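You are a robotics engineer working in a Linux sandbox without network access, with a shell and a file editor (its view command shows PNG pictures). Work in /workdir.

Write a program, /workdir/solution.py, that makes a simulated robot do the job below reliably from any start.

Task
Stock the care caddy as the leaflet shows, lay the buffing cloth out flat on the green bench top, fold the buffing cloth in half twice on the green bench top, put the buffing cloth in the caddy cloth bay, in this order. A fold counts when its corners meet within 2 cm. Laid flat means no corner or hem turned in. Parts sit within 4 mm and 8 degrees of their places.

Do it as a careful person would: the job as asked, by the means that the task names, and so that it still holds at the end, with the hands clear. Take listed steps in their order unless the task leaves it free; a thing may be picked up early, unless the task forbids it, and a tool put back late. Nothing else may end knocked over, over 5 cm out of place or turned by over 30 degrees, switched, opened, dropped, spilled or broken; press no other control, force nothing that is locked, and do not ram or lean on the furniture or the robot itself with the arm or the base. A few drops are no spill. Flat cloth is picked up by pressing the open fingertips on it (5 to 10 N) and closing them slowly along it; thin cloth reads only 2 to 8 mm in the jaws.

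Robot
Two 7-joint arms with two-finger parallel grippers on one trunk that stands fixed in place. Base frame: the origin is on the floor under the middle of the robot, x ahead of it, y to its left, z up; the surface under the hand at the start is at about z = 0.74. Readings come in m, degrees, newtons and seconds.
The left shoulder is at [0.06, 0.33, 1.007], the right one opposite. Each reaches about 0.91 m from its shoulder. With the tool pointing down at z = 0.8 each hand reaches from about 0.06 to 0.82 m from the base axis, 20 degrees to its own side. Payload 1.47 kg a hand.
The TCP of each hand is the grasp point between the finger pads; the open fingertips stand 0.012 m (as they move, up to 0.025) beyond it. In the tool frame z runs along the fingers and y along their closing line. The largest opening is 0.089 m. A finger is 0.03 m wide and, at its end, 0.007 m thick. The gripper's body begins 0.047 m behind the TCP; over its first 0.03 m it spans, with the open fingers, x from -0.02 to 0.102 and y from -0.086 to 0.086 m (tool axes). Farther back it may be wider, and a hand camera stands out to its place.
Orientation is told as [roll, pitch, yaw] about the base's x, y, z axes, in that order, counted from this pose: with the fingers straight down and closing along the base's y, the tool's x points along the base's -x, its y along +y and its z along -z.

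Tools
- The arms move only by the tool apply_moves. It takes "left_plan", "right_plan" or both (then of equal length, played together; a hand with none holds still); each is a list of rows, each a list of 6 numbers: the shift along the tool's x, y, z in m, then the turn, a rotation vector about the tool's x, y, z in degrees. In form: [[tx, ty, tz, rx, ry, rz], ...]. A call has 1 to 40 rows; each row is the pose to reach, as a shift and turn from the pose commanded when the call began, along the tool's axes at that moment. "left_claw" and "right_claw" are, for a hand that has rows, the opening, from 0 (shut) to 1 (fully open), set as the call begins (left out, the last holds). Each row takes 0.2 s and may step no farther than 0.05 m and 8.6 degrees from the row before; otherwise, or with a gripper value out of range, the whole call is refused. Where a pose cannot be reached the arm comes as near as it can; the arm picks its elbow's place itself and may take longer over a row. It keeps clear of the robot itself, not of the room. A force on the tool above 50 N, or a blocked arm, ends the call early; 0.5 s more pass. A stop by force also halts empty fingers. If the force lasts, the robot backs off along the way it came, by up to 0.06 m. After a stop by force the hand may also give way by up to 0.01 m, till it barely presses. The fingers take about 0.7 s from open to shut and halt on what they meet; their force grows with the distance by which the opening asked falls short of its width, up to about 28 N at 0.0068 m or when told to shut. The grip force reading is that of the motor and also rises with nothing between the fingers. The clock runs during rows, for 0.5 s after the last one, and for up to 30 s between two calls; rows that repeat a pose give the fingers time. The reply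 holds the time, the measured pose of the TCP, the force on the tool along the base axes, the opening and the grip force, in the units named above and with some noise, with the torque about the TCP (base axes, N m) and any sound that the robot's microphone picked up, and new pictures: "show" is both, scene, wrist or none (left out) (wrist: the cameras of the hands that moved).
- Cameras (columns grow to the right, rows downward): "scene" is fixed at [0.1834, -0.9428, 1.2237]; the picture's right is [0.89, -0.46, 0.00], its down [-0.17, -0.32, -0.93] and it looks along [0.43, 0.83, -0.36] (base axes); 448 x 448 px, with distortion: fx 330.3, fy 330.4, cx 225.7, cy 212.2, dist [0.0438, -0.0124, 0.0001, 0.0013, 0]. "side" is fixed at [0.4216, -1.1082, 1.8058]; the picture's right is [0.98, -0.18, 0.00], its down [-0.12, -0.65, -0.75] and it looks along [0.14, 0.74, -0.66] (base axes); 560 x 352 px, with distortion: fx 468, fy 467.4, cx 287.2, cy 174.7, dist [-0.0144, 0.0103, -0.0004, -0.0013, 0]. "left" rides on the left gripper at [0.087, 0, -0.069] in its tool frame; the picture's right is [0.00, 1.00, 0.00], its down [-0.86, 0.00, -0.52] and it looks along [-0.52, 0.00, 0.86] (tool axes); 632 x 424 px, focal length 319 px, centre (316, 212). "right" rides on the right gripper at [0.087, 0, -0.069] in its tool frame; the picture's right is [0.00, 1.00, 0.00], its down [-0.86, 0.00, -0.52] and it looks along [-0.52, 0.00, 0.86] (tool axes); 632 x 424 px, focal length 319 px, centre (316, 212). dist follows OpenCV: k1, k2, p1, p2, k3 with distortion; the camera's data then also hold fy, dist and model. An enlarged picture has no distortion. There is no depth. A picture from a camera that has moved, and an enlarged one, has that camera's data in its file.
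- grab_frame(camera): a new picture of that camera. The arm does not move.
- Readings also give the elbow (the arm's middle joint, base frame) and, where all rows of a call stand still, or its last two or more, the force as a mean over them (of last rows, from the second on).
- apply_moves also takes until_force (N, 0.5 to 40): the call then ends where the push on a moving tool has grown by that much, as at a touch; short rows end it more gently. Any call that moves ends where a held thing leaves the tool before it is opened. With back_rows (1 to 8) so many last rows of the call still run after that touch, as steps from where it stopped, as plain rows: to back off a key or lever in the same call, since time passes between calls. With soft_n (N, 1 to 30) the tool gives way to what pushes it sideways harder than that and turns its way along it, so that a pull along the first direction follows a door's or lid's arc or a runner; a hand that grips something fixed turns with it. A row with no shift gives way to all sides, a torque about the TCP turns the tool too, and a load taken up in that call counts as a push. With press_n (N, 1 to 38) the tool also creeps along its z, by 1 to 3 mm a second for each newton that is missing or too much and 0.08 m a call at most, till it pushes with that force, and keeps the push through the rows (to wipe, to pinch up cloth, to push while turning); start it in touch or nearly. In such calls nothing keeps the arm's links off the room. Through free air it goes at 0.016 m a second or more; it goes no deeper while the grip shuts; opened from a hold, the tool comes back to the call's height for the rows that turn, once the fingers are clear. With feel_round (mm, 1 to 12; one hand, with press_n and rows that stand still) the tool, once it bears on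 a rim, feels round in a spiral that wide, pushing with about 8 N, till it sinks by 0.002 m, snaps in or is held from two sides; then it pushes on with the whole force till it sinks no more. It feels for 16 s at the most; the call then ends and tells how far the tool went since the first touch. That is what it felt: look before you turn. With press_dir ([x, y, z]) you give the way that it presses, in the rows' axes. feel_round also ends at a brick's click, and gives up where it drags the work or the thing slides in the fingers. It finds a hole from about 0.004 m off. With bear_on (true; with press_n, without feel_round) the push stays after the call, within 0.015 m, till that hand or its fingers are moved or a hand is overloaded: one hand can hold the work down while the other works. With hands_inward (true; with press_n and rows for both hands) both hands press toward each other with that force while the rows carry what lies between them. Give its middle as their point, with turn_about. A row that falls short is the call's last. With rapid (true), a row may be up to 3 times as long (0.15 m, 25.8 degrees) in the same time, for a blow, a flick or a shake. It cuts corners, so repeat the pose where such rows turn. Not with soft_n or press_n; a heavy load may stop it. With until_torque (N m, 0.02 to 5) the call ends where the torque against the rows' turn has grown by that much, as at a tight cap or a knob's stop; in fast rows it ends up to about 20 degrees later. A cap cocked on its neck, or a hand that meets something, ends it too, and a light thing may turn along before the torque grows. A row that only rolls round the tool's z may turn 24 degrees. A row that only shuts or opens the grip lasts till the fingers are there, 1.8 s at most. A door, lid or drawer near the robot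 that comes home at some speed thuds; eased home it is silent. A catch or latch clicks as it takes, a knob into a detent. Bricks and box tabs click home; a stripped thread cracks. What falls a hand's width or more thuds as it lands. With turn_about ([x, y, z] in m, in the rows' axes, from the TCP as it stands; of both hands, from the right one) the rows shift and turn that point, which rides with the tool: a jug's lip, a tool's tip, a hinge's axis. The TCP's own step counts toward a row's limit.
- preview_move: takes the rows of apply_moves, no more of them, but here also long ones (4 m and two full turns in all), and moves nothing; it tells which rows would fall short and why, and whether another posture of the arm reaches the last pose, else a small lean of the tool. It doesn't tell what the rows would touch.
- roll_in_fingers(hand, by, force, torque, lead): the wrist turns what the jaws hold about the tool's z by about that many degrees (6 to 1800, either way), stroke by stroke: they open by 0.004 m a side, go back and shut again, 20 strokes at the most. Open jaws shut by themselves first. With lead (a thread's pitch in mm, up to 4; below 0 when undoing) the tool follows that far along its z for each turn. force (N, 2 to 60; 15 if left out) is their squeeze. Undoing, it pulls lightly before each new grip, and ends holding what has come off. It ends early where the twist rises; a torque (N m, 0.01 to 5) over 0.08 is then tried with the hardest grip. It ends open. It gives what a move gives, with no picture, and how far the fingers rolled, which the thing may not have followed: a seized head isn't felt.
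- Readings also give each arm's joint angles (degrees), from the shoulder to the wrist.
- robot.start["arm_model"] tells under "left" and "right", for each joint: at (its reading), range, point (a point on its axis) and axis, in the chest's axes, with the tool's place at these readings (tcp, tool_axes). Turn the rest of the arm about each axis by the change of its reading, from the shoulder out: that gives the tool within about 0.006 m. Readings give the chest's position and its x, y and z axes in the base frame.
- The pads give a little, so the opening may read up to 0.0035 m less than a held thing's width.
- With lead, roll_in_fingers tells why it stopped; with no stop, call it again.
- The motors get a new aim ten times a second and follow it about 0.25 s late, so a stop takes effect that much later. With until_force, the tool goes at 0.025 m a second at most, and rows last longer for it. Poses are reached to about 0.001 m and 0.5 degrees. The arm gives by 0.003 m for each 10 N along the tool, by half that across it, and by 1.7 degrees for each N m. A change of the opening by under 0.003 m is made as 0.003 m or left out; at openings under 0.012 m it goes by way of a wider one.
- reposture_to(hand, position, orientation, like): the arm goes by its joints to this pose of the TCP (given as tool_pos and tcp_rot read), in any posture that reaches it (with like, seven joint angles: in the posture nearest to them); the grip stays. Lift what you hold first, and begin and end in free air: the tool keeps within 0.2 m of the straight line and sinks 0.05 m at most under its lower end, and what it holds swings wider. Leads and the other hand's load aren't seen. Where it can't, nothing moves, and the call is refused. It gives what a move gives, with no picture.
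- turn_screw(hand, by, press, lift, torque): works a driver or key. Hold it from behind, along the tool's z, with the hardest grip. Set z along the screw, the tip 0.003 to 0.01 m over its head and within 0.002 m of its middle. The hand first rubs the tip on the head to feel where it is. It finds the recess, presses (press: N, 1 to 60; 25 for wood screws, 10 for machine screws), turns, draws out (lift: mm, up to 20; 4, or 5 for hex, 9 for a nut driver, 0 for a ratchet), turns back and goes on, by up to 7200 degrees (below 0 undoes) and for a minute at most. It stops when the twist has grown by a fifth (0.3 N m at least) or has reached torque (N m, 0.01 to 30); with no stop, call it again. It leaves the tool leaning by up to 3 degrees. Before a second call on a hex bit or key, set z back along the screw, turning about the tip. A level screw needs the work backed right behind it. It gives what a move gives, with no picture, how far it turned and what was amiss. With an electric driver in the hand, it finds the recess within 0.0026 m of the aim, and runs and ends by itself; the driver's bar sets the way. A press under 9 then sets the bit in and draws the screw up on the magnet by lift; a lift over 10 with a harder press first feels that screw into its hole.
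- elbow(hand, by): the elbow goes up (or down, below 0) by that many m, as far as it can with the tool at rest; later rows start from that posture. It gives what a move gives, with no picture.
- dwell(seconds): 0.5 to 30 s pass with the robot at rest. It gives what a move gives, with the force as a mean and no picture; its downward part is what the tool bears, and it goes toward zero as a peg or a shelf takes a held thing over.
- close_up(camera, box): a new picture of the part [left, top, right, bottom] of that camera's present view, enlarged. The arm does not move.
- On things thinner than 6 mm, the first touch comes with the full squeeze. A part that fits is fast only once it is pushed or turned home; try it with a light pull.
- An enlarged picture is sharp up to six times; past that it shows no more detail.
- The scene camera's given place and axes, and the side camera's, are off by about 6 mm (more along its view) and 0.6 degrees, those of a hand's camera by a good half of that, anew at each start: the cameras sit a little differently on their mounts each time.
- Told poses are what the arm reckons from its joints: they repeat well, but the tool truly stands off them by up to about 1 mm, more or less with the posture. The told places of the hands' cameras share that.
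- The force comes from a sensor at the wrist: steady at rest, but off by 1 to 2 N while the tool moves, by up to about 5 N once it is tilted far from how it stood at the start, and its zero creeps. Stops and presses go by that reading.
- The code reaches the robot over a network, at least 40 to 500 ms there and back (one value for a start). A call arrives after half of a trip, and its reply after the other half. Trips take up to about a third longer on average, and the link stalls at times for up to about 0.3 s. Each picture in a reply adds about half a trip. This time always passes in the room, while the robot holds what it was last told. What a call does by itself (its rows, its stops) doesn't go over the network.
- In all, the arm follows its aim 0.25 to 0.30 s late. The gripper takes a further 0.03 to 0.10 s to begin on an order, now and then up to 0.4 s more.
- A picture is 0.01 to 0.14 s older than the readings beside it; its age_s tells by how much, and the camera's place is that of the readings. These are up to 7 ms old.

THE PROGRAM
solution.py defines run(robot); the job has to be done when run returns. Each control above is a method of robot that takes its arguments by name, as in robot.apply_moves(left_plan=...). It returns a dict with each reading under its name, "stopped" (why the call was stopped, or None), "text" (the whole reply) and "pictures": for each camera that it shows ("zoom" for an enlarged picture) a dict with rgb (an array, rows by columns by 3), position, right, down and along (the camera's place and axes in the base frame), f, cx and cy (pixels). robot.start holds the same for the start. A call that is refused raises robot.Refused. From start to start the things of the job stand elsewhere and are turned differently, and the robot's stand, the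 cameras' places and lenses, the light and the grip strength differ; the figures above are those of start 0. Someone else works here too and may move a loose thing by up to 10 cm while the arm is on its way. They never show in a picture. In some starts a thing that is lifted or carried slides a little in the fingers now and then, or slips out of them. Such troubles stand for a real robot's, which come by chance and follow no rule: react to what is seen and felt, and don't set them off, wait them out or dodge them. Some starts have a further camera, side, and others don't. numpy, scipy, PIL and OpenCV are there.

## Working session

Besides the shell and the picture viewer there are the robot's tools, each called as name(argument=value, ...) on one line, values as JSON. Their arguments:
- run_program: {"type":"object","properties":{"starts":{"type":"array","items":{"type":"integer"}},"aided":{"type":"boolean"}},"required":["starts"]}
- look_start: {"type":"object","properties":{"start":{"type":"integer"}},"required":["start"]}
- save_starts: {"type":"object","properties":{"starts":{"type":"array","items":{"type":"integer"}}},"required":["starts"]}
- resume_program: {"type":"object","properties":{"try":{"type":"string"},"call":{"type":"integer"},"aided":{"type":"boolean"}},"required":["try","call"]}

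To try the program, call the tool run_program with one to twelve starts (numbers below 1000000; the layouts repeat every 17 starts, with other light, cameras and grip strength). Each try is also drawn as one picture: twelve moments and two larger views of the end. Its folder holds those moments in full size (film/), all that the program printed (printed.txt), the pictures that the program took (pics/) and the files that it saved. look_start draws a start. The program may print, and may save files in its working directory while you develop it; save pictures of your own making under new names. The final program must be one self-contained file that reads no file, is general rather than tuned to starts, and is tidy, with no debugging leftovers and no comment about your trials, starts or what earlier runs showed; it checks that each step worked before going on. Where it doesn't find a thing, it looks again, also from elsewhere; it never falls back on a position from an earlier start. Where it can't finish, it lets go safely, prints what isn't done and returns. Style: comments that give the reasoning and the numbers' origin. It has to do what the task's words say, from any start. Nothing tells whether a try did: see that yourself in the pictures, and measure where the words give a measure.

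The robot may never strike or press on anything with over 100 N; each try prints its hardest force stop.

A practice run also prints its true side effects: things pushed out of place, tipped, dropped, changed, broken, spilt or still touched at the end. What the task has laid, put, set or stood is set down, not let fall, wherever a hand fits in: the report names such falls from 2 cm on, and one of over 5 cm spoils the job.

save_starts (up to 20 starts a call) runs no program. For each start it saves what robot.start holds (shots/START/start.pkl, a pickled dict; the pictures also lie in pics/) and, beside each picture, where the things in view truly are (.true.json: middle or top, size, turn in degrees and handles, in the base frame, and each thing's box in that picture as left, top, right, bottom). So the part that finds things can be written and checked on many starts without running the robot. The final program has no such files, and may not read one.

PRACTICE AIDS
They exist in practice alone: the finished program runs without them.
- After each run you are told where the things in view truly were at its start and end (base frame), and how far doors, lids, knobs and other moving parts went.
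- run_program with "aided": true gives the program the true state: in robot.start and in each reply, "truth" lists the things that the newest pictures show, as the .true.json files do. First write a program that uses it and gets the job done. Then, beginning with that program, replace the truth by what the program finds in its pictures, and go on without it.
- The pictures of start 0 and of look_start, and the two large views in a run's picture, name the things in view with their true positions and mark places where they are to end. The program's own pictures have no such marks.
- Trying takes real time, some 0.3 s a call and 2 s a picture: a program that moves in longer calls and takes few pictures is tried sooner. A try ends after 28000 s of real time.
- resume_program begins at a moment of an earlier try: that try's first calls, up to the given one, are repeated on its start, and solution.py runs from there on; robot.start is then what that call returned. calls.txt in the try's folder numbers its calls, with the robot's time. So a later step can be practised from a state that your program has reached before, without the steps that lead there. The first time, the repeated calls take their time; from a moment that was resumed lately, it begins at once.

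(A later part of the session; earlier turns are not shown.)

run_program(starts=[0,1,2,3,5,11,12,15], aided=true)

```text
start 0: the program ran to its end; ended at 983 s after 422 calls; force stops 0; side effects: none; picture: runs/028_start0/film.png
truly, at the start (base frame, m): guitar polish bottle middle [0.393, -0.368, 0.796], turned -91.0 degrees; lemon oil bottle middle [0.301, -0.284, 0.789], turned 161.0 degrees; fret paste tin middle [0.343, -0.108, 0.753], turned 46.0 degrees; string cleaner stick middle [0.376, -0.269, 0.78], turned 45.0 degrees; fret eraser middle [0.445, 0.059, 0.754], turned -123.0 degrees; dusting brush middle [0.466, -0.008, 0.79], turned -83.0 degrees; buffing cloth middle [0.529, 0.203, 0.759], its own corners [[0.486, 0.209, 0.741], [0.553, 0.142, 0.741], [0.571, 0.149, 0.801], [0.549, 0.329, 0.742]], 25% lying open; green bench top top [0.678, 0.035, 0.74], turned 90.0 degrees; caddy cloth bay top [0.532, -0.136, 0.746], turned 90.0 degrees; care caddy middle [0.532, -0.202, 0.757], turned -90.0 degrees
truly, at the end (base frame, m): guitar polish bottle middle [0.597, -0.33, 0.804], turned -91.0 degrees; lemon oil bottle middle [0.598, -0.262, 0.797], turned -161.0 degrees; fret paste tin middle [0.533, -0.329, 0.775], turned 36.0 degrees; string cleaner stick middle [0.536, -0.262, 0.788], turned 45.0 degrees; fret eraser middle [0.465, -0.327, 0.774], turned -90.0 degrees; dusting brush middle [0.471, -0.26, 0.798], turned -43.0 degrees; buffing cloth middle [0.463, 0.142, 0.744], its own corners [[0.587, 0.299, 0.753], [0.354, 0.224, 0.742], [0.336, -0.016, 0.741], [0.599, 0.032, 0.762]], 87% lying open; green bench top top [0.678, 0.035, 0.74], turned 90.0 degrees; caddy cloth bay top [0.532, -0.136, 0.746],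 turned 90.0 degrees; care caddy middle [0.532, -0.202, 0.757], turned -90.0 degrees

start 1: the program crashed; ended at 260 s after 135 calls; force stops 0; side effects: none; picture: runs/028_start1/film.png
truly, at the start (base frame, m): guitar polish bottle middle [0.472, -0.277, 0.796], turned -102.0 degrees; lemon oil bottle middle [0.44, -0.167, 0.789], turned 165.0 degrees; fret paste tin middle [0.452, 0.079, 0.753], turned -10.0 degrees; string cleaner stick middle [0.455, -0.377, 0.78], turned -75.0 degrees; fret eraser middle [0.649, 0.032, 0.754], turned 3.0 degrees; dusting brush middle [0.504, -0.018, 0.79], turned -80.0 degrees; buffing cloth middle [0.573, 0.195, 0.76], its own corners [[0.522, 0.193, 0.741], [0.558, 0.101, 0.741], [0.502, 0.182, 0.759], [0.661, 0.281, 0.741]], 21% lying open; green bench top top [0.777, 0.035, 0.74], turned 90.0 degrees; caddy cloth bay top [0.632, -0.136, 0.746], turned 90.0 degrees; care caddy middle [0.632, -0.202, 0.757], turned -90.0 degrees
truly, at the end (base frame, m): guitar polish bottle middle [0.699, -0.33, 0.804], turned -102.0 degrees; lemon oil bottle middle [0.697, -0.262, 0.797], turned -134.0 degrees; fret paste tin middle [0.631, -0.33, 0.775], turned 70.0 degrees; string cleaner stick middle [0.635, -0.261, 0.788], turned -65.0 degrees; fret eraser middle [0.566, -0.328, 0.774], turned 90.0 degrees; dusting brush middle [0.573, -0.26, 0.798], turned -90.0 degrees; buffing cloth middle [0.699, 0.117, 0.755], its own corners [[0.689, 0.037, 0.741], [0.725, -0.023, 0.756], [0.633, 0.09, 0.741], [0.682, 0.244, 0.743]], 25% lying open; green bench top top [0.777, 0.035, 0.74], turned 90.0 degrees; caddy cloth bay top [0.632, -0.136, 0.746], turned 90.0 degrees; care kit leaflet middle [0.923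, 0.028, 0.873], turned -69.0 degrees; care caddy middle [0.632, -0.202, 0.757], turned -90.0 degrees
Traceback (most recent call last):
  File "solution.py", line 2309, in run
    for h in HANDS: b.park(h)
                    ~~~~~~^^^
  File "solution.py", line 1197, in park
    self.travel(hand, (pos, attitude(180)), grip=0.03)
    ~~~~~~~~~~~^^^^^^^^^^^^^^^^^^^^^^^^^^^^^^^^^^^^^^^
  File "solution.py", line 1188, in travel
    reply = rig.play({hand: path}, **options)
  File "solution.py", line 2236, in play
    try: return super().play(paths,**k)
                ~~~~~~~~~~~~^^^^^^^^^^^
  File "solution.py", line 350, in play
    raise Failed(f"there is no clear way for the {' and '.join(paths)} arm")
<run_path>.Failed: there is no clear way for the left arm

start 2: the program ran to its end; ended at 922 s after 485 calls; force stops 0; side effects: none; picture: runs/028_start2/film.png
truly, at the start (base frame, m): guitar polish bottle middle [0.354, -0.129, 0.796], turned 0.0 degrees; lemon oil bottle middle [0.486, 0.029, 0.789], turned -49.0 degrees; fret paste tin middle [0.429, -0.204, 0.753], turned -172.0 degrees; string cleaner stick middle [0.405, -0.314, 0.78], turned -56.0 degrees; fret eraser middle [0.359, 0.0, 0.754], turned -66.0 degrees; dusting brush middle [0.546, 0.051, 0.79], turned -124.0 degrees; buffing cloth middle [0.515, 0.221, 0.758], its own corners [[0.478, 0.229, 0.741], [0.504, 0.122, 0.741], [0.451, 0.195, 0.745], [0.596, 0.329, 0.741]], 23% lying open; green bench top top [0.727, 0.035, 0.74], turned 90.0 degrees; caddy cloth bay top [0.582, -0.136, 0.746], turned 90.0 degrees; care caddy middle [0.582, -0.202, 0.757], turned -90.0 degrees
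truly, at the end (base frame, m): guitar polish bottle middle [0.649, -0.33, 0.804], turned 0.0 degrees; lemon oil bottle middle [0.649, -0.261, 0.797], turned 4.0 degrees; fret paste tin middle [0.581, -0.329, 0.775], turned -92.0 degrees; string cleaner stick middle [0.586, -0.262, 0.788], turned -56.0 degrees; fret eraser middle [0.516, -0.329, 0.774], turned -90.0 degrees; dusting brush middle [0.521, -0.26, 0.798], turned -124.0 degrees; buffing cloth middle [0.497, 0.096, 0.744], its own corners [[0.61, -0.018, 0.78], [0.365, -0.012, 0.741], [0.379, 0.261, 0.741], [0.625, 0.187, 0.741]], 86% lying open; green bench top top [0.727, 0.035, 0.74], turned 90.0 degrees; caddy cloth bay top [0.582, -0.136, 0.746], turned 90.0 degrees; care caddy middle [0.582, -0.202, 0.757], turned -90.0 degrees

start 3: the program ran to its end; ended at 1015 s after 436 calls; force stops 0; side effects: none; picture: runs/028_start3/film.png
truly, at the start (base frame, m): guitar polish bottle middle [0.301, -0.248, 0.796], turned -48.0 degrees; lemon oil bottle middle [0.368, -0.177, 0.789], turned 104.0 degrees; fret paste tin middle [0.392, 0.165, 0.753], turned 108.0 degrees; string cleaner stick middle [0.344, -0.328, 0.78], turned 72.0 degrees; fret eraser middle [0.383, -0.397, 0.754], turned -46.0 degrees; dusting brush middle [0.424, 0.021, 0.79], turned -87.0 degrees; buffing cloth middle [0.555, 0.188, 0.762], its own corners [[0.511, 0.191, 0.741], [0.57, 0.113, 0.741], [0.512, 0.174, 0.767], [0.63, 0.291, 0.741]], 23% lying open; green bench top top [0.677, 0.035, 0.74], turned 90.0 degrees; caddy cloth bay top [0.532, -0.136, 0.746], turned 90.0 degrees; care caddy middle [0.532, -0.202, 0.757], turned -90.0 degrees
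truly, at the end (base frame, m): guitar polish bottle middle [0.598, -0.33, 0.804], turned -48.0 degrees; lemon oil bottle middle [0.599, -0.263, 0.797], turned 104.0 degrees; fret paste tin middle [0.533, -0.33, 0.775], turned -113.0 degrees; string cleaner stick middle [0.536, -0.261, 0.788], turned 71.0 degrees; fret eraser middle [0.467, -0.328, 0.774], turned -90.0 degrees; dusting brush middle [0.472, -0.26, 0.798], turned -47.0 degrees; buffing cloth middle [0.362, 0.17, 0.748], its own corners [[0.333, -0.001, 0.741], [0.452, 0.179, 0.76], [0.323, 0.289, 0.763], [0.41, 0.162, 0.741]], 38% lying open; green bench top top [0.677, 0.035, 0.74], turned 90.0 degrees; caddy cloth bay top [0.532, -0.136, 0.746], turned 90.0 degrees; care caddy middle [0.532, -0.202, 0.757], turned -90.0 degrees

start 5: the program ran to its end; ended at 822 s after 428 calls; force stops 0; side effects: none; picture: runs/028_start5/film.png
truly, at the start (base frame, m): guitar polish bottle middle [0.313, -0.271, 0.796], turned -43.0 degrees; lemon oil bottle middle [0.381, -0.307, 0.789], turned 110.0 degrees; fret paste tin middle [0.362, -0.105, 0.753], turned -145.0 degrees; string cleaner stick middle [0.324, -0.195, 0.78], turned -144.0 degrees; fret eraser middle [0.461, 0.058, 0.754], turned -138.0 degrees; dusting brush middle [0.373, -0.033, 0.79], turned -64.0 degrees; buffing cloth middle [0.484, 0.199, 0.76], its own corners [[0.437, 0.175, 0.741], [0.488, 0.11, 0.741], [0.421, 0.15, 0.763], [0.538, 0.288, 0.744]], 21% lying open; green bench top top [0.677, 0.085, 0.74], turned 90.0 degrees; caddy cloth bay top [0.532, -0.086, 0.746], turned 90.0 degrees; care caddy middle [0.532, -0.152, 0.757], turned -90.0 degrees; care kit leaflet middle [0.835, -0.106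, 0.873], turned -90.0 degrees
truly, at the end (base frame, m): guitar polish bottle middle [0.599, -0.28, 0.804], turned -38.0 degrees; lemon oil bottle middle [0.598, -0.211, 0.797], turned 170.0 degrees; fret paste tin middle [0.531, -0.28, 0.775], turned -55.0 degrees; string cleaner stick middle [0.536, -0.211, 0.788], turned -144.0 degrees; fret eraser middle [0.466, -0.278, 0.774], turned -90.0 degrees; dusting brush middle [0.472, -0.209, 0.798], turned -18.0 degrees; buffing cloth middle [0.531, 0.202, 0.744], its own corners [[0.577, 0.085, 0.741], [0.462, 0.067, 0.741], [0.371, 0.301, 0.742], [0.59, 0.361, 0.741]], 72% lying open; green bench top top [0.677, 0.085, 0.74], turned 90.0 degrees; caddy cloth bay top [0.532, -0.086, 0.746], turned 90.0 degrees; care caddy middle [0.532, -0.152, 0.757], turned -90.0 degrees

start 11: the program ran to its end; ended at 1011 s after 449 calls; force stops 0; side effects: none; picture: runs/028_start11/film.png
truly, at the start (base frame, m): guitar polish bottle middle [0.443, -0.049, 0.796], turned -155.0 degrees; lemon oil bottle middle [0.441, -0.231, 0.789], turned -49.0 degrees; fret paste tin middle [0.618, 0.106, 0.753], turned 8.0 degrees; string cleaner stick middle [0.498, -0.102, 0.78], turned 164.0 degrees; fret eraser middle [0.412, 0.017, 0.754], turned -49.0 degrees; dusting brush middle [0.511, 0.123, 0.79], turned -92.0 degrees; buffing cloth middle [0.629, 0.312, 0.758], its own corners [[0.574, 0.296, 0.741], [0.619, 0.217, 0.741], [0.667, 0.203, 0.744], [0.677, 0.419, 0.742]], 27% lying open; green bench top top [0.777, 0.135, 0.74], turned 90.0 degrees; caddy cloth bay top [0.632, -0.036, 0.746], turned 90.0 degrees; care caddy middle [0.632, -0.102, 0.757], turned -90.0 degrees
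truly, at the end (base frame, m): guitar polish bottle middle [0.698, -0.23, 0.804], turned -158.0 degrees; lemon oil bottle middle [0.697, -0.161, 0.797], turned 2.0 degrees; fret paste tin middle [0.629, -0.23, 0.775], turned 88.0 degrees; string cleaner stick middle [0.635, -0.162, 0.788], turned 164.0 degrees; fret eraser middle [0.448, -0.04, 0.754], turned -59.0 degrees; dusting brush middle [0.443, -0.004, 0.75], turned 128.0 degrees; buffing cloth middle [0.663, 0.26, 0.745], its own corners [[0.735, 0.1, 0.741], [0.535, 0.254, 0.745], [0.669, 0.415, 0.741], [0.577, 0.28, 0.765]], 45% lying open; green bench top top [0.777, 0.135, 0.74], turned 90.0 degrees; caddy cloth bay top [0.632, -0.036, 0.746], turned 90.0 degrees; care caddy middle [0.632, -0.102, 0.757], turned -90.0 degrees

start 12: the program ran to its end; ended at 387 s after 197 calls; force stops 0; side effects: none; picture: runs/028_start12/film.png
truly, at the start (base frame, m): guitar polish bottle middle [0.301, -0.18, 0.796], turned 37.0 degrees; lemon oil bottle middle [0.37, -0.057, 0.789], turned 36.0 degrees; fret paste tin middle [0.308, 0.043, 0.753], turned 35.0 degrees; string cleaner stick middle [0.31, -0.047, 0.78], turned 146.0 degrees; fret eraser middle [0.356, 0.217, 0.754], turned -167.0 degrees; dusting brush middle [0.421, 0.234, 0.79], turned -113.0 degrees; buffing cloth middle [0.554, 0.369, 0.765], its own corners [[0.506, 0.347, 0.741], [0.6, 0.295, 0.741], [0.508, 0.337, 0.797], [0.563, 0.488, 0.741]], 19% lying open; green bench top top [0.677, 0.235, 0.74], turned 90.0 degrees; caddy cloth bay top [0.532, 0.064, 0.746], turned 90.0 degrees; care caddy middle [0.532, -0.002, 0.757], turned -90.0 degrees; care kit leaflet middle [0.813, 0.095, 0.873], turned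 -70.0 degrees
truly, at the end (base frame, m): guitar polish bottle middle [0.599, -0.129, 0.804], turned 37.0 degrees; lemon oil bottle middle [0.599, -0.061, 0.797], turned 95.0 degrees; fret paste tin middle [0.533, -0.131, 0.775], turned 130.0 degrees; string cleaner stick middle [0.536, -0.062, 0.788], turned 147.0 degrees; fret eraser middle [0.467, -0.129, 0.774], turned -90.0 degrees; dusting brush middle [0.472, -0.06, 0.798], turned -114.0 degrees; buffing cloth middle [0.496, 0.331, 0.744], its own corners [[0.628, 0.196, 0.741], [0.631, 0.463, 0.747], [0.347, 0.469, 0.741], [0.368, 0.187, 0.741]], 88% lying open; green bench top top [0.677, 0.235, 0.74], turned 90.0 degrees; caddy cloth bay top [0.532, 0.064, 0.746], turned 90.0 degrees; preamp valve middle [0.631, -0.46, 0.786], turned -90.0 degrees; care caddy middle [0.532, -0.002, 0.757], turned -90.0 degrees; preamp valve middle [0.631, -0.524, 0.786], turned -90.0 degrees; power valve middle [0.695, -0.46, 0.801], turned -90.0 degrees; preamp valve middle [0.695, -0.524, 0.786], turned -90.0 degrees; valve rack middle [0.695, -0.492, 0.751], turned -90.0 degrees

start 15: the program ran to its end; ended at 829 s after 417 calls; force stops 0; side effects: none; picture: runs/028_start15/film.png
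truly, at the start (base frame, m): guitar polish bottle middle [0.327, -0.288, 0.796], turned 5.0 degrees; lemon oil bottle middle [0.269, -0.314, 0.789], turned 17.0 degrees; fret paste tin middle [0.312, -0.213, 0.753], turned -35.0 degrees; string cleaner stick middle [0.241, -0.244, 0.78], turned -46.0 degrees; fret eraser middle [0.261, -0.005, 0.754], turned 46.0 degrees; dusting brush middle [0.355, 0.096, 0.79], turned -52.0 degrees; buffing cloth middle [0.472, 0.24, 0.764], its own corners [[0.431, 0.229, 0.741], [0.485, 0.145, 0.741], [0.425, 0.237, 0.784], [0.522, 0.361, 0.741]], 19% lying open; green bench top top [0.627, 0.085, 0.74], turned 90.0 degrees; caddy cloth bay top [0.482, -0.086, 0.746], turned 90.0 degrees; care caddy middle [0.482, -0.152, 0.757], turned -90.0 degrees; care kit leaflet middle [0.746, 0.042, 0.873], turned -85.0 degrees
truly, at the end (base frame, m): guitar polish bottle middle [0.549, -0.28, 0.804], turned 5.0 degrees; lemon oil bottle middle [0.548, -0.211, 0.797], turned 57.0 degrees; fret paste tin middle [0.482, -0.278, 0.775], turned 66.0 degrees; string cleaner stick middle [0.486, -0.212, 0.788], turned -16.0 degrees; fret eraser middle [0.416, -0.277, 0.774], turned 90.0 degrees; dusting brush middle [0.421, -0.209, 0.798], turned -12.0 degrees; buffing cloth middle [0.359, 0.181, 0.752], its own corners [[0.341, 0.16, 0.741], [0.456, 0.204, 0.751], [0.323, 0.036, 0.752], [0.331, 0.112, 0.741]], 25% lying open; green bench top top [0.627, 0.085, 0.74], turned 90.0 degrees; caddy cloth bay top [0.482, -0.086, 0.746], turned 90.0 degrees; care caddy middle [0.482, -0.152, 0.757], turned -90.0 degrees; preamp valve middle [0.581, -0.61, 0.786], turned -90.0 degrees
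```

```bash
cd /workdir; for s in 0 2; do echo "=== $s"; sed -n '/CLOTH/,$p' runs/028_start$s/log.txt | sed 's/ truth \[\[.*\]\]//' | cut -c1-190 | head -75; done
```

```text
=== 0
CLOTH 107
#110 t=201 LOOK folds=None open=0.26 whole=True sides [220, 137, 190, 116] stray 25 mid [538, 220] 0.25 0.801
#110 t=201 chose [524, 343, 742] [507, 108, 742] [262, 580] [0, 90]
#119 t=224 shut r[530, 141, 749] yaw86 ln11 sw-0 F[-0.2, 0.2, 7.0] w11.2 l[530, 308, 743] yaw176 ln0 sw-36 F[0.2, 0.3, 6.3] w4.1
#121 t=234 stretched l[639, 286, 1038] yaw180 ln0 sw-42 F[0.2, -1.5, 0.3] w4.1 r[638, 30, 1039] yaw90 ln19 sw-1 F[-0.3, 1.5, -0.1] w9.7
#122 t=238 laid r[345, 29, 749] yaw90 ln10 sw-2 F[0.5, 1.3, 1.5] w9.7 l[344, 283, 746] yaw180 ln0 sw-28 F[0.3, -1.2, 0.6] w4.1
#131 t=252 LOOK folds=None open=0.46 whole=True sides [405, 264, 139, 154] stray 40 mid [358, 143] 0.46 0.775
#131 t=252 chose [325, 317, 742] [484, 107, 742] [832, 955] [0, 90]
#138 t=271 shut r[445, 114, 744] yaw128 ln10 sw-1 F[-1.6, 4.9, 8.3] w4.1 l[345, 282, 743] yaw217 ln1 sw-45 F[2.1, -4.2, 6.7] w8.8
#140 t=276 stretched l[329, 224, 1038] yaw180 ln11 sw-51 F[0.1, -1.5, 0.0] w8.4 r[331, 29, 1037] yaw90 ln10 sw-0 F[-0.2, 1.3, -0.7] w3.6
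#141 t=281 laid r[609, 28, 748] yaw90 ln10 sw4 F[-0.4, 0.1, 0.8] w3.6 l[609, 220, 745] yaw180 ln0 sw-38 F[-0.3, -0.2, 0.9] w8.4
#150 t=296 LOOK folds=None open=0.43 whole=True sides [305, 254, 228, 76] stray 39 mid [542, 103] 0.43 0.772
#150 t=296 chose [560, 242, 742] [396, 36, 742] [6, 0] [90, 90]
#157 t=319 shut r[433, 28, 746] yaw232 ln0 sw-3 F[-0.5, 1.0, 7.3] w9.7 l[588, 217, 744] yaw232 ln0 sw-30 F[-0.3, -0.2, 7.3] w2.4
#159 t=327 stretched l[639, 297, 1037] yaw270 ln0 sw-38 F[0.0, -2.3, 0.4] w2.4 r[638, 27, 1035] yaw270 ln9 sw-8 F[-0.5, 1.6, -0.4] w7.1
#160 t=331 laid r[346, 29, 748] yaw270 ln0 sw-5 F[0.7, 0.6, 5.0] w8.0 l[345, 292, 747] yaw270 ln0 sw-21 F[0.9, -1.2, 3.5] w2.4
#169 t=347 LOOK folds=None open=0.45 whole=True sides [393, 238, 128, 180] stray 27 mid [386, 178] 0.45 0.77
#169 t=347 chose [348, 372, 742] [501, 174, 742] [0, 898] [0, 0]
#177 t=366 shut r[469, 171, 743] yaw218 ln1 sw-1 F[-5.4, 5.9, 7.2] w10.4 l[358, 334, 744] yaw218 ln1 sw-34 F[5.8, -7.5, 6.0] w8.4
#180 t=373 stretched l[329, 229, 1040] yaw180 ln10 sw-50 F[0.0, -3.3, 0.0] w3.6 r[332, 29, 1035] yaw180 ln1 sw-0 F[-0.1, 2.5, -0.2] w9.9
#181 t=377 laid r[609, 29, 745] yaw180 ln0 sw4 F[-0.3, 0.8, 0.2] w9.7 l[609, 226, 746] yaw180 ln0 sw-36 F[-0.5, -1.7, 1.6] w3.6
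#190 t=393 LOOK folds=None open=0.66 whole=True sides [242, 272, 216, 244] stray 38 mid [508, 125] 0.66 0.776
#190 t=393 chose [447, 273, 742] [641, 15, 742] [881, 916] [0, 0]
#197 t=416 shut r[619, 44, 742] yaw217 ln0 sw0 F[-0.3, -1.5, 7.4] w2.4 l[463, 239, 742] yaw217 ln0 sw-56 F[-1.3, -0.5, 7.0] w2.8
#199 t=426 stretched l[331, 357, 1038] yaw180 ln0 sw-46 F[-0.1, -2.0, 0.5] w3.2 r[329, 29, 1035] yaw180 ln0 sw0 F[-0.6, 1.4, -0.7] w2.8
#201 t=432 laid r[609, 28, 745] yaw180 ln0 sw2 F[-0.6, 1.0, -0.5] w2.4 l[609, 353, 745] yaw180 ln0 sw-50 F[-0.4, -1.7, 0.9] w3.2
#212 t=448 LOOK folds=None open=0.49 whole=True sides [207, 125, 212, 443] stray 1000 mid [547, 177] 0.5 0.764
#212 t=448 chose [599, 385, 742] [440, 164, 742] [173, 0] [90, 90]
#220 t=472 shut r[472, 163, 745] yaw234 ln11 sw-1 F[0.2, 0.3, 6.5] w6.9 l[572, 314, 744] yaw234 ln10 sw-43 F[-0.9, -0.7, 7.7] w7.1
#222 t=481 stretched l[639, 230, 1039] yaw270 ln10 sw-48 F[-0.6, -1.6, 0.6] w2.4 r[638, 30, 1037] yaw270 ln20 sw-9 F[-0.4, 1.3, 0.1] w3.2
#223 t=485 laid r[345, 29, 748] yaw270 ln10 sw-5 F[-0.4, 0.6, 1.1] w3.2 l[346, 226, 747] yaw270 ln10 sw-39 F[0.1, -0.9, 1.4] w2.4
#232 t=501 LOOK folds=None open=0.82 whole=True sides [284, 300, 276, 236] stray 28 mid [419, 132] 0.81 0.766
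#232 t=501 chose [543, 242, 742] [550, -32, 742] [365, 964] [90, 90]
#240 t=527 shut r[521, -10, 742] yaw271 ln0 sw-1 F[-1.8, -0.4, 7.1] w2.8 l[510, 229, 743] yaw272 ln0 sw-43 F[0.0, -0.1, 6.3] w2.8
#242 t=534 stretched l[330, 290, 1037] yaw270 ln0 sw-55 F[-0.3, -2.4, 0.2] w2.8 r[330, 28, 1035] yaw270 ln0 sw2 F[-0.8, 1.4, -0.3] w2.8
#243 t=538 laid r[610, 28, 747] yaw270 ln0 sw-3 F[-0.8, 0.0, 3.0] w3.6 l[609, 286, 745] yaw270 ln1 sw-38 F[-0.4, -0.5, 0.4] w2.8
#253 t=555 LOOK folds=None open=0.77 whole=True sides [221, 285, 237, 301] stray 20 mid [507, 169] 0.76 0.762
#253 t=555 chose [604, 325, 742] [642, 29, 742] [794, 948] [0, 0]
#260 t=576 shut r[625, 68, 743] yaw188 ln1 sw1 F[-0.7, 5.9, 7.1] w4.3 l[592, 283, 743] yaw187 ln1 sw-42 F[1.3, -7.4, 6.7] w2.8
#262 t=583 stretched l[330, 245, 1039] yaw180 ln11 sw-56 F[-0.2, -4.1, 0.4] w2.8 r[331, 32, 1036] yaw180 ln1 sw0 F[-0.5, 2.7, -0.3] w3.2
#263 t=587 laid r[608, 28, 745] yaw180 ln0 sw1 F[-0.4, 3.6, 0.5] w3.2 l[610, 243, 746] yaw180 ln0 sw-44 F[-0.5, -3.7, 1.3] w2.8
#272 t=601 LOOK folds=None open=0.81 whole=True sides [291, 259, 288, 239] stray 24 mid [507, 149] 0.8 0.758
#273 t=606 trail [508, 150, 740]
#278 t=621 shut l[508, 150, 742] yaw180 ln0 sw-47 F[-0.8, -0.7, 3.3] w2.4
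#279 t=628 laid l[447, 265, 748] yaw180 ln0 sw-39 F[0.0, -0.8, 0.6] w2.4
#286 t=638 LOOK folds=None open=0.30 whole=True sides [133, 135, 263, 193] stray 47 mid [445, 196] 0.29 0.79
#286 t=638 chose [410, 284, 742] [562, 142, 742] [2, 652] [90, 90]
#293 t=670 shut r[536, 167, 744] yaw137 ln10 sw-1 F[-0.6, -0.7, 7.1] w4.1 l[404, 252, 745] yaw317 ln10 sw-57 F[-0.7, -1.5, 7.6] w4.8
#295 t=678 stretched l[330, 237, 1042] yaw270 ln20 sw-43 F[-0.8, -2.0, 0.4] w4.1 r[329, 29, 1037] yaw90 ln10 sw-1 F[-0.6, 0.7, -0.2] w3.6
#296 t=682 laid r[610, 30, 750] yaw90 ln10 sw5 F[-1.1, 0.0, 4.4] w3.6 l[609, 235, 748] yaw270 ln10 sw-36 F[-0.7, -1.4, 1.7] w4.1
#306 t=700 LOOK folds=None open=0.42 whole=True sides [117, 192, 198, 345] stray 34 mid [567, 138] 0.41 0.77
#306 t=700 chose [588, 296, 742] [646, -24, 742] [36, 0] [0, 0]
#313 t=720 shut r[626, 14, 742] yaw190 ln1 sw-1 F[-0.2, 3.1, 7.0] w10.8 l[590, 258, 743] yaw190 ln0 sw-44 F[0.8, -3.3, 7.1] w8.4
#315 t=726 stretched l[330, 279, 1036] yaw180 ln0 sw-57 F[0.3, -2.1, 0.3] w3.6 r[331, 28, 1034] yaw180 ln0 sw1 F[-0.3, 1.3, -0.1] w10.4
#316 t=730 laid r[609, 29, 746] yaw180 ln0 sw-2 F[-0.1, 0.8, 0.9] w10.4 l[609, 275, 746] yaw180 ln0 sw-40 F[-0.3, -1.2, 1.9] w3.6
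#327 t=747 LOOK folds=None open=0.53 whole=True sides [276, 228, 289, 119] stray 31 mid [557, 164] 0.52 0.764
#327 t=747 chose [566, 326, 742] [429, 90, 742] [0, 76] [90, 90]
#335 t=772 shut r[468, 100, 742] yaw240 ln0 sw-1 F[-1.1, -0.8, 6.9] w9.2 l[588, 304, 742] yaw240 ln0 sw-30 F[-0.5, 0.4, 6.9] w2.8
#337 t=780 stretched l[639, 297, 1037] yaw270 ln0 sw-36 F[0.3, -1.3, 0.4] w2.8 r[638, 30, 1035] yaw270 ln10 sw-4 F[-0.5, 1.1, -0.1] w8.0
#340 t=787 laid r[345, 28, 745] yaw270 ln0 sw-3 F[-0.2, -0.4, 0.5] w8.0 l[345, 292, 745] yaw270 ln0 sw-28 F[0.7, -0.7, 1.7] w2.8
#349 t=804 LOOK folds=None open=0.80 whole=True sides [204, 304, 283, 284] stray 26 mid [439, 162] 0.79 0.761
#349 t=804 chose [529, 332, 742] [543, 45, 742] [499, 12] [0, 0]
#357 t=826 shut r[534, 84, 742] yaw183 ln1 sw-1 F[-0.4, 3.8, 7.2] w2.4 l[527, 292, 742] yaw182 ln0 sw-39 F[-0.3, -4.0, 6.9] w4.1
#359 t=832 stretched l[330, 238, 1038] yaw181 ln10 sw-57 F[0.4, -2.8, 0.2] w4.1 r[332, 30, 1035] yaw180 ln1 sw1 F[-0.3, 1.8, -0.3] w2.4
#360 t=836 laid r[609, 28, 746] yaw180 ln0 sw-0 F[-0.2, 1.2, 0.2] w2.4 l[608, 235, 746] yaw180 ln0 sw-45 F[0.3, -2.2, 2.4] w3.6
#369 t=850 LOOK folds=None open=0.85 whole=True sides [250, 281, 274, 289] stray 17 mid [513, 107] 0.85 0.767
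#369 t=850 chose [383, 220, 742] [409, -64, 742] [78, 2] [0, 0]
#376 t=872 shut r[411, -26, 742] yaw185 ln0 sw-1 F[-0.8, 0.4, 7.5] w2.8 l[397, 187, 742] yaw185 ln0 sw-38 F[1.0, -2.9, 5.3] w2.4
#378 t=878 stretched l[639, 241, 1036] yaw180 ln0 sw-44 F[0.5, -1.3, 0.5] w2.4 r[638, 29, 1035] yaw180 ln10 sw-2 F[0.2, 0.5, -0.6] w2.8
#379 t=883 laid r[345, 28, 745] yaw180 ln0 sw-2 F[0.1, -0.7, -0.5] w2.8 l[345, 238, 746] yaw180 ln0 sw-31 F[0.4, -0.5, 0.7] w2.4
#388 t=896 LOOK folds=None open=0.95 whole=True sides [288, 287, 289, 287] stray 21 mid [458, 139] 0.93 0.762
#388 t=896 chose [306, 240, 742] [328, -19, 742] [303, 843] [0, 0]
#395 t=919 shut r[337, 24, 742] yaw185 ln1 sw-3 F[-1.9, 6.8, 8.5] w2.8 l[332, 211, 743] yaw185 ln1 sw-41 F[1.3, -8.3, 6.9] w3.2
#397 t=925 stretched l[639, 212, 1033] yaw180 ln0 sw-46 F[0.6, -2.5, 0.5] w2.8 r[638, 29, 1033] yaw180 ln9 sw-4 F[0.1, 1.3, -0.5] w2.8
#398 t=929 laid r[346, 30, 746] yaw180 ln0 sw-3 F[-0.2, 4.6, -0.7] w2.8 l[345, 215, 745] yaw180 ln0 sw-34 F[1.6, -5.6, 1.8] w2.8
=== 2
CLOTH 169
#172 t=246 LOOK folds=None open=0.24 whole=True sides [126, 79, 274, 177] stray 23 mid [514, 235] 0.23 0.792
#172 t=246 chose [569, 364, 742] [459, 144, 742] [4, 219] [0, 90]
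#180 t=269 shut r[498, 156, 750] yaw64 ln30 sw2 F[0.2, -0.5, 8.5] w8.4 l[555, 328, 743] yaw153 ln0 sw-30 F[-1.1, -0.2, 6.9] w4.0
#182 t=276 stretched l[374, 257, 1037] yaw180 ln0 sw-51 F[-0.4, 0.0, 0.2] w4.0 r[376, 30, 1037] yaw90 ln10 sw-3 F[0.3, 0.0, 0.1] w7.6
#183 t=280 laid r[654, 32, 748] yaw90 ln10 sw15 F[0.0, -0.1, 1.2] w7.9 l[655, 251, 745] yaw180 ln0 sw-39 F[-0.5, 0.1, 0.6] w4.0
#192 t=292 LOOK folds=None open=0.41 whole=True sides [209, 253, 346, 89] stray 63 mid [626, 141] 0.4 0.781
#192 t=292 chose [619, 312, 742] [552, 37, 742] [176, 431] [0, 90]
#199 t=311 shut r[570, 79, 745] yaw257 ln11 sw-1 F[-0.2, 3.0, 7.4] w3.2 l[615, 273, 742] yaw166 ln1 sw-39 F[-1.2, -2.5, 7.9] w4.0
#201 t=316 stretched l[684, 226, 1034] yaw180 ln0 sw-46 F[-0.5, -2.0, 0.4] w3.2 r[684, 31, 1038] yaw269 ln29 sw-9 F[0.9, 2.1, 0.2] w3.2
#202 t=321 laid r[390, 30, 748] yaw270 ln10 sw-4 F[0.2, -0.2, 0.6] w2.9 l[392, 221, 745] yaw180 ln0 sw-23 F[-0.6, 0.2, 0.6] w2.9
#211 t=332 LOOK folds=None open=0.78 whole=True sides [250, 259, 249, 292] stray 33 mid [498, 138] 0.77 0.776
#211 t=332 chose [653, 246, 742] [553, -2, 742] [908, 0] [0, 90]
#219 t=357 shut r[555, 23, 745] yaw248 ln10 sw-1 F[-0.6, 0.7, 7.0] w3.2 l[633, 215, 742] yaw158 ln0 sw-41 F[-1.1, 0.1, 8.2] w2.4
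#221 t=364 stretched l[374, 252, 1036] yaw180 ln0 sw-51 F[-0.2, -1.1, 0.2] w2.4 r[374, 31, 1036] yaw270 ln10 sw1 F[0.1, 1.2, -0.3] w2.9
#222 t=368 laid r[654, 30, 747] yaw270 ln10 sw-4 F[0.3, 0.5, -0.2] w2.9 l[654, 248, 744] yaw180 ln0 sw-39 F[-0.2, -0.5, 0.3] w2.4
#231 t=380 LOOK folds=None open=0.80 whole=True sides [301, 252, 204, 310] stray 22 mid [553, 132] 0.78 0.768
#231 t=380 chose [406, 235, 742] [469, -40, 742] [671, 0] [0, 0]
#238 t=399 shut r[470, 4, 742] yaw193 ln1 sw0 F[-0.4, 5.3, 5.6] w3.2 l[426, 200, 742] yaw193 ln0 sw-40 F[-0.4, -5.1, 6.8] w2.9
#240 t=404 stretched l[683, 227, 1034] yaw180 ln0 sw-48 F[-0.3, -1.8, 0.0] w2.9 r[686, 30, 1036] yaw178 ln20 sw3 F[-0.1, 1.6, -0.8] w2.9
#241 t=408 laid r[390, 30, 745] yaw180 ln0 sw-0 F[-0.4, 0.2, -0.4] w2.9 l[390, 227, 744] yaw180 ln0 sw-29 F[-0.2, -0.7, 0.0] w2.9
#250 t=418 LOOK folds=None open=0.88 whole=True sides [290, 281, 243, 298] stray 19 mid [507, 130] 0.87 0.769
#250 t=418 chose [381, 267, 742] [370, -28, 742] [697, 928] [0, 0]
#256 t=434 shut r[384, 13, 743] yaw178 ln1 sw-0 F[-0.7, 3.9, 6.4] w1.2 l[388, 228, 742] yaw178 ln0 sw-27 F[-1.0, -4.5, 5.8] w3.2
#256 t=434 laid r[384, 13, 743] yaw178 ln1 sw-0 F[-0.7, 3.9, 6.4] w1.2 l[388, 228, 742] yaw178 ln0 sw-27 F[-1.0, -4.5, 5.8] w3.2
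#265 t=445 LOOK folds=None open=0.86 whole=True sides [273, 279, 253, 295] stray 21 mid [508, 131] 0.84 0.769
#265 t=445 chose [666, 254, 742] [579, -11, 742] [884, 0] [45, 45]
#273 t=472 shut r[564, 23, 743] yaw207 ln1 sw-2 F[1.1, 2.0, 7.0] w4.0 l[633, 234, 742] yaw117 ln0 sw-41 F[-1.2, -1.4, 7.2] w8.4
#275 t=478 stretched l[376, 254, 1036] yaw135 ln0 sw-52 F[-0.4, -1.7, 0.3] w3.2 r[376, 31, 1034] yaw225 ln1 sw-0 F[-0.2, 1.7, -0.7] w4.0
#276 t=481 laid r[654, 30, 745] yaw225 ln0 sw-5 F[-0.2, 1.0, -0.4] w4.0 l[654, 251, 747] yaw135 ln0 sw-42 F[-0.8, -1.3, 2.6] w2.9
#285 t=493 LOOK folds=None open=0.82 whole=True sides [293, 244, 263, 286] stray 47 mid [585, 113] 0.8 0.771
#285 t=493 chose [428, 208, 742] [464, -27, 742] [953, 50] [0, 90]
#293 t=515 shut r[501, -9, 745] yaw99 ln10 sw2 F[0.4, -1.2, 7.3] w4.0 l[451, 179, 742] yaw189 ln1 sw-28 F[0.0, 0.9, 6.7] w2.9
#295 t=521 stretched l[684, 228, 1035] yaw180 ln0 sw-43 F[-0.7, -0.7, 0.2] w2.9 r[685, 32, 1039] yaw89 ln30 sw2 F[-0.2, 1.2, 0.2] w3.6
#296 t=526 laid r[390, 30, 748] yaw90 ln10 sw1 F[0.1, -0.1, 1.4] w3.6 l[390, 224, 744] yaw180 ln0 sw-17 F[-0.3, 0.4, 0.4] w2.9
#305 t=538 LOOK folds=None open=0.83 whole=True sides [249, 269, 266, 301] stray 32 mid [505, 135] 0.81 0.765
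#305 t=538 chose [661, 249, 742] [569, -4, 742] [950, 0] [0, 90]
#313 t=564 shut r[559, 25, 745] yaw250 ln10 sw-1 F[-0.1, 0.5, 7.1] w7.6 l[644, 215, 742] yaw160 ln0 sw-42 F[0.3, -0.4, 6.8] w2.9
#315 t=570 stretched l[374, 255, 1036] yaw180 ln0 sw-51 F[0.1, -1.5, 0.3] w3.2 r[375, 30, 1036] yaw270 ln10 sw1 F[-0.3, 1.2, -0.3] w6.7
#316 t=574 laid r[655, 31, 750] yaw270 ln10 sw-4 F[-0.8, 0.3, 2.8] w3.2 l[654, 250, 746] yaw180 ln0 sw-40 F[0.1, -0.5, 0.8] w2.9
#325 t=586 LOOK folds=None open=0.74 whole=True sides [301, 246, 186, 299] stray 17 mid [551, 123] 0.73 0.769
#326 t=590 trail [552, 124, 740]
#331 t=603 shut l[551, 124, 741] yaw180 ln0 sw-41 F[-0.6, 0.1, 3.0] w2.4
#332 t=610 laid l[492, 267, 748] yaw180 ln0 sw-30 F[-0.1, 0.1, 1.1] w2.4
#340 t=620 LOOK folds=None open=0.28 whole=True sides [158, 141, 158, 176] stray 14 mid [504, 200] 0.28 0.791
#340 t=620 chose [571, 288, 742] [447, 122, 742] [516, 44] [90, 90]
   WHY ['right'] [array([448., 132., 967.])] [array([ 119.,   45., -137.,  138.,   29.,   80.,  -33.]), array([ 57.,   7.,  -6., 117.,  -9.,  25., 139.])] (np.float64(-0.12), np.float64(0.11
#352 t=655 shut r[458, 146, 748] yaw53 ln30 sw1 F[-0.4, -1.7, 6.9] w2.9 l[549, 259, 748] yaw233 ln10 sw-39 F[0.4, -0.5, 7.5] w3.2
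#354 t=662 stretched l[683, 219, 1039] yaw270 ln10 sw-48 F[-0.4, -1.3, 0.1] w2.9 r[684, 34, 1041] yaw90 ln30 sw8 F[0.4, 1.4, 0.9] w2.9
#355 t=666 laid r[390, 31, 750] yaw90 ln10 sw3 F[0.4, 1.0, 2.0] w2.9 l[391, 215, 749] yaw270 ln10 sw-27 F[0.3, -0.9, 4.8] w2.9
#364 t=679 LOOK folds=None open=0.34 whole=True sides [147, 227, 257, 224] stray 68 mid [442, 149] 0.34 0.777
#364 t=679 chose [450, 279, 742] [379, 38, 742] [152, 0] [0, 45]
#373 t=698 shut r[410, 59, 744] yaw119 ln1 sw-0 F[-1.0, 0.7, 7.0] w3.2 l[442, 242, 743] yaw164 ln0 sw-24 F[-0.4, -1.8, 7.1] w4.3
#375 t=704 stretched l[683, 218, 1036] yaw180 ln0 sw-46 F[-0.4, -1.7, 0.0] w4.3 r[683, 32, 1035] yaw134 ln20 sw1 F[-0.4, 1.5, -0.6] w2.9
#376 t=708 laid r[391, 31, 746] yaw135 ln0 sw-1 F[-0.1, 1.0, 0.5] w2.9 l[391, 216, 746] yaw180 ln0 sw-22 F[0.5, -1.1, 4.1] w4.3
#385 t=719 LOOK folds=None open=0.51 whole=True sides [147, 247, 292, 242] stray 53 mid [440, 137] 0.51 0.777
#385 t=719 chose [412, 292, 742] [455, -27, 742] [251, 690] [0, 0]
#393 t=737 shut r[447, 12, 743] yaw188 ln0 sw-0 F[-1.3, 0.1, 7.3] w6.0 l[418, 255, 744] yaw188 ln0 sw-38 F[-0.4, -1.0, 6.0] w4.0
#395 t=744 stretched l[683, 302, 1037] yaw180 ln0 sw-48 F[0.0, -1.8, 0.0] w4.0 r[682, 32, 1038] yaw178 ln20 sw2 F[-0.2, 1.3, -0.4] w2.4
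#396 t=748 laid r[391, 32, 747] yaw180 ln0 sw-1 F[0.4, 0.7, 3.0] w2.4 l[390, 296, 746] yaw180 ln0 sw-28 F[0.0, -1.3, 0.9] w4.0
#405 t=759 LOOK folds=None open=0.46 whole=True sides [86, 348, 268, 187] stray 17 mid [408, 169] 0.45 0.772
#405 t=759 chose [350, 314, 742] [518, 151, 742] [132, 121] [0, 90]
#411 t=772 shut r[490, 155, 745] yaw136 ln10 sw-4 F[-0.8, -0.5, 7.7] w10.3 l[372, 286, 744] yaw226 ln0 sw-53 F[-0.1, 0.1, 7.7] w7.6
#413 t=778 stretched l[374, 206, 1037] yaw180 ln0 sw-56 F[0.0, -0.9, -0.1] w3.6 r[374, 32, 1037] yaw90 ln10 sw-0 F[-0.1, 0.8, -0.2] w10.0
#414 t=781 laid r[654, 31, 748] yaw90 ln10 sw3 F[0.0, 0.1, 0.4] w10.0 l[655, 202, 745] yaw180 ln0 sw-46 F[0.0, -0.1, 2.2] w3.6
#425 t=795 LOOK folds=None open=0.45 whole=True sides [319, 237, 209, 87] stray 31 mid [593, 106] 0.45 0.785
#425 t=795 chose [727, 188, 742] [467, 6, 742] [92, 0] [0, 0]
#432 t=813 shut r[488, 32, 743] yaw125 ln1 sw-0 F[1.8, 1.2, 6.7] w2.9 l[693, 188, 743] yaw125 ln0 sw-41 F[-2.5, -0.2, 8.7] w4.0
#434 t=820 stretched l[684, 304, 1036] yaw180 ln0 sw-47 F[0.0, -1.8, -0.4] w3.6 r[682, 33, 1036] yaw179 ln20 sw-5 F[-0.7, 1.7, -0.5] w2.9
#435 t=823 laid r[390, 31, 746] yaw180 ln0 sw-4 F[-0.4, 2.5, 0.5] w2.9 l[391, 303, 745] yaw180 ln0 sw-25 F[0.5, -2.5, 2.7] w3.6
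#444 t=834 LOOK folds=None open=0.49 whole=True sides [278, 389, 126, 170] stray 47 mid [411, 178] 0.49 0.769
#444 t=834 chose [532, 178, 742] [356, -12, 742] [100, 0] [90, 90]
#452 t=855 shut r[378, 50, 745] yaw227 ln11 sw-1 F[-0.5, -0.6, 7.7] w3.2 l[503, 195, 744] yaw227 ln10 sw-32 F[0.0, -0.1, 6.4] w4.0
#454 t=861 stretched l[375, 235, 1040] yaw270 ln10 sw-48 F[-0.2, -0.8, -0.2] w3.6 r[376, 31, 1036] yaw270 ln10 sw1 F[0.2, 0.4, 0.0] w2.9
#455 t=865 laid r[654, 31, 748] yaw270 ln10 sw-2 F[-0.1, -0.2, 1.9] w2.9 l[653, 229, 746] yaw270 ln10 sw-39 F[-0.6, -0.3, 2.2] w3.6
```

```bash
cd /workdir; python3 dev/story.py 028/0
```

```text
16
```

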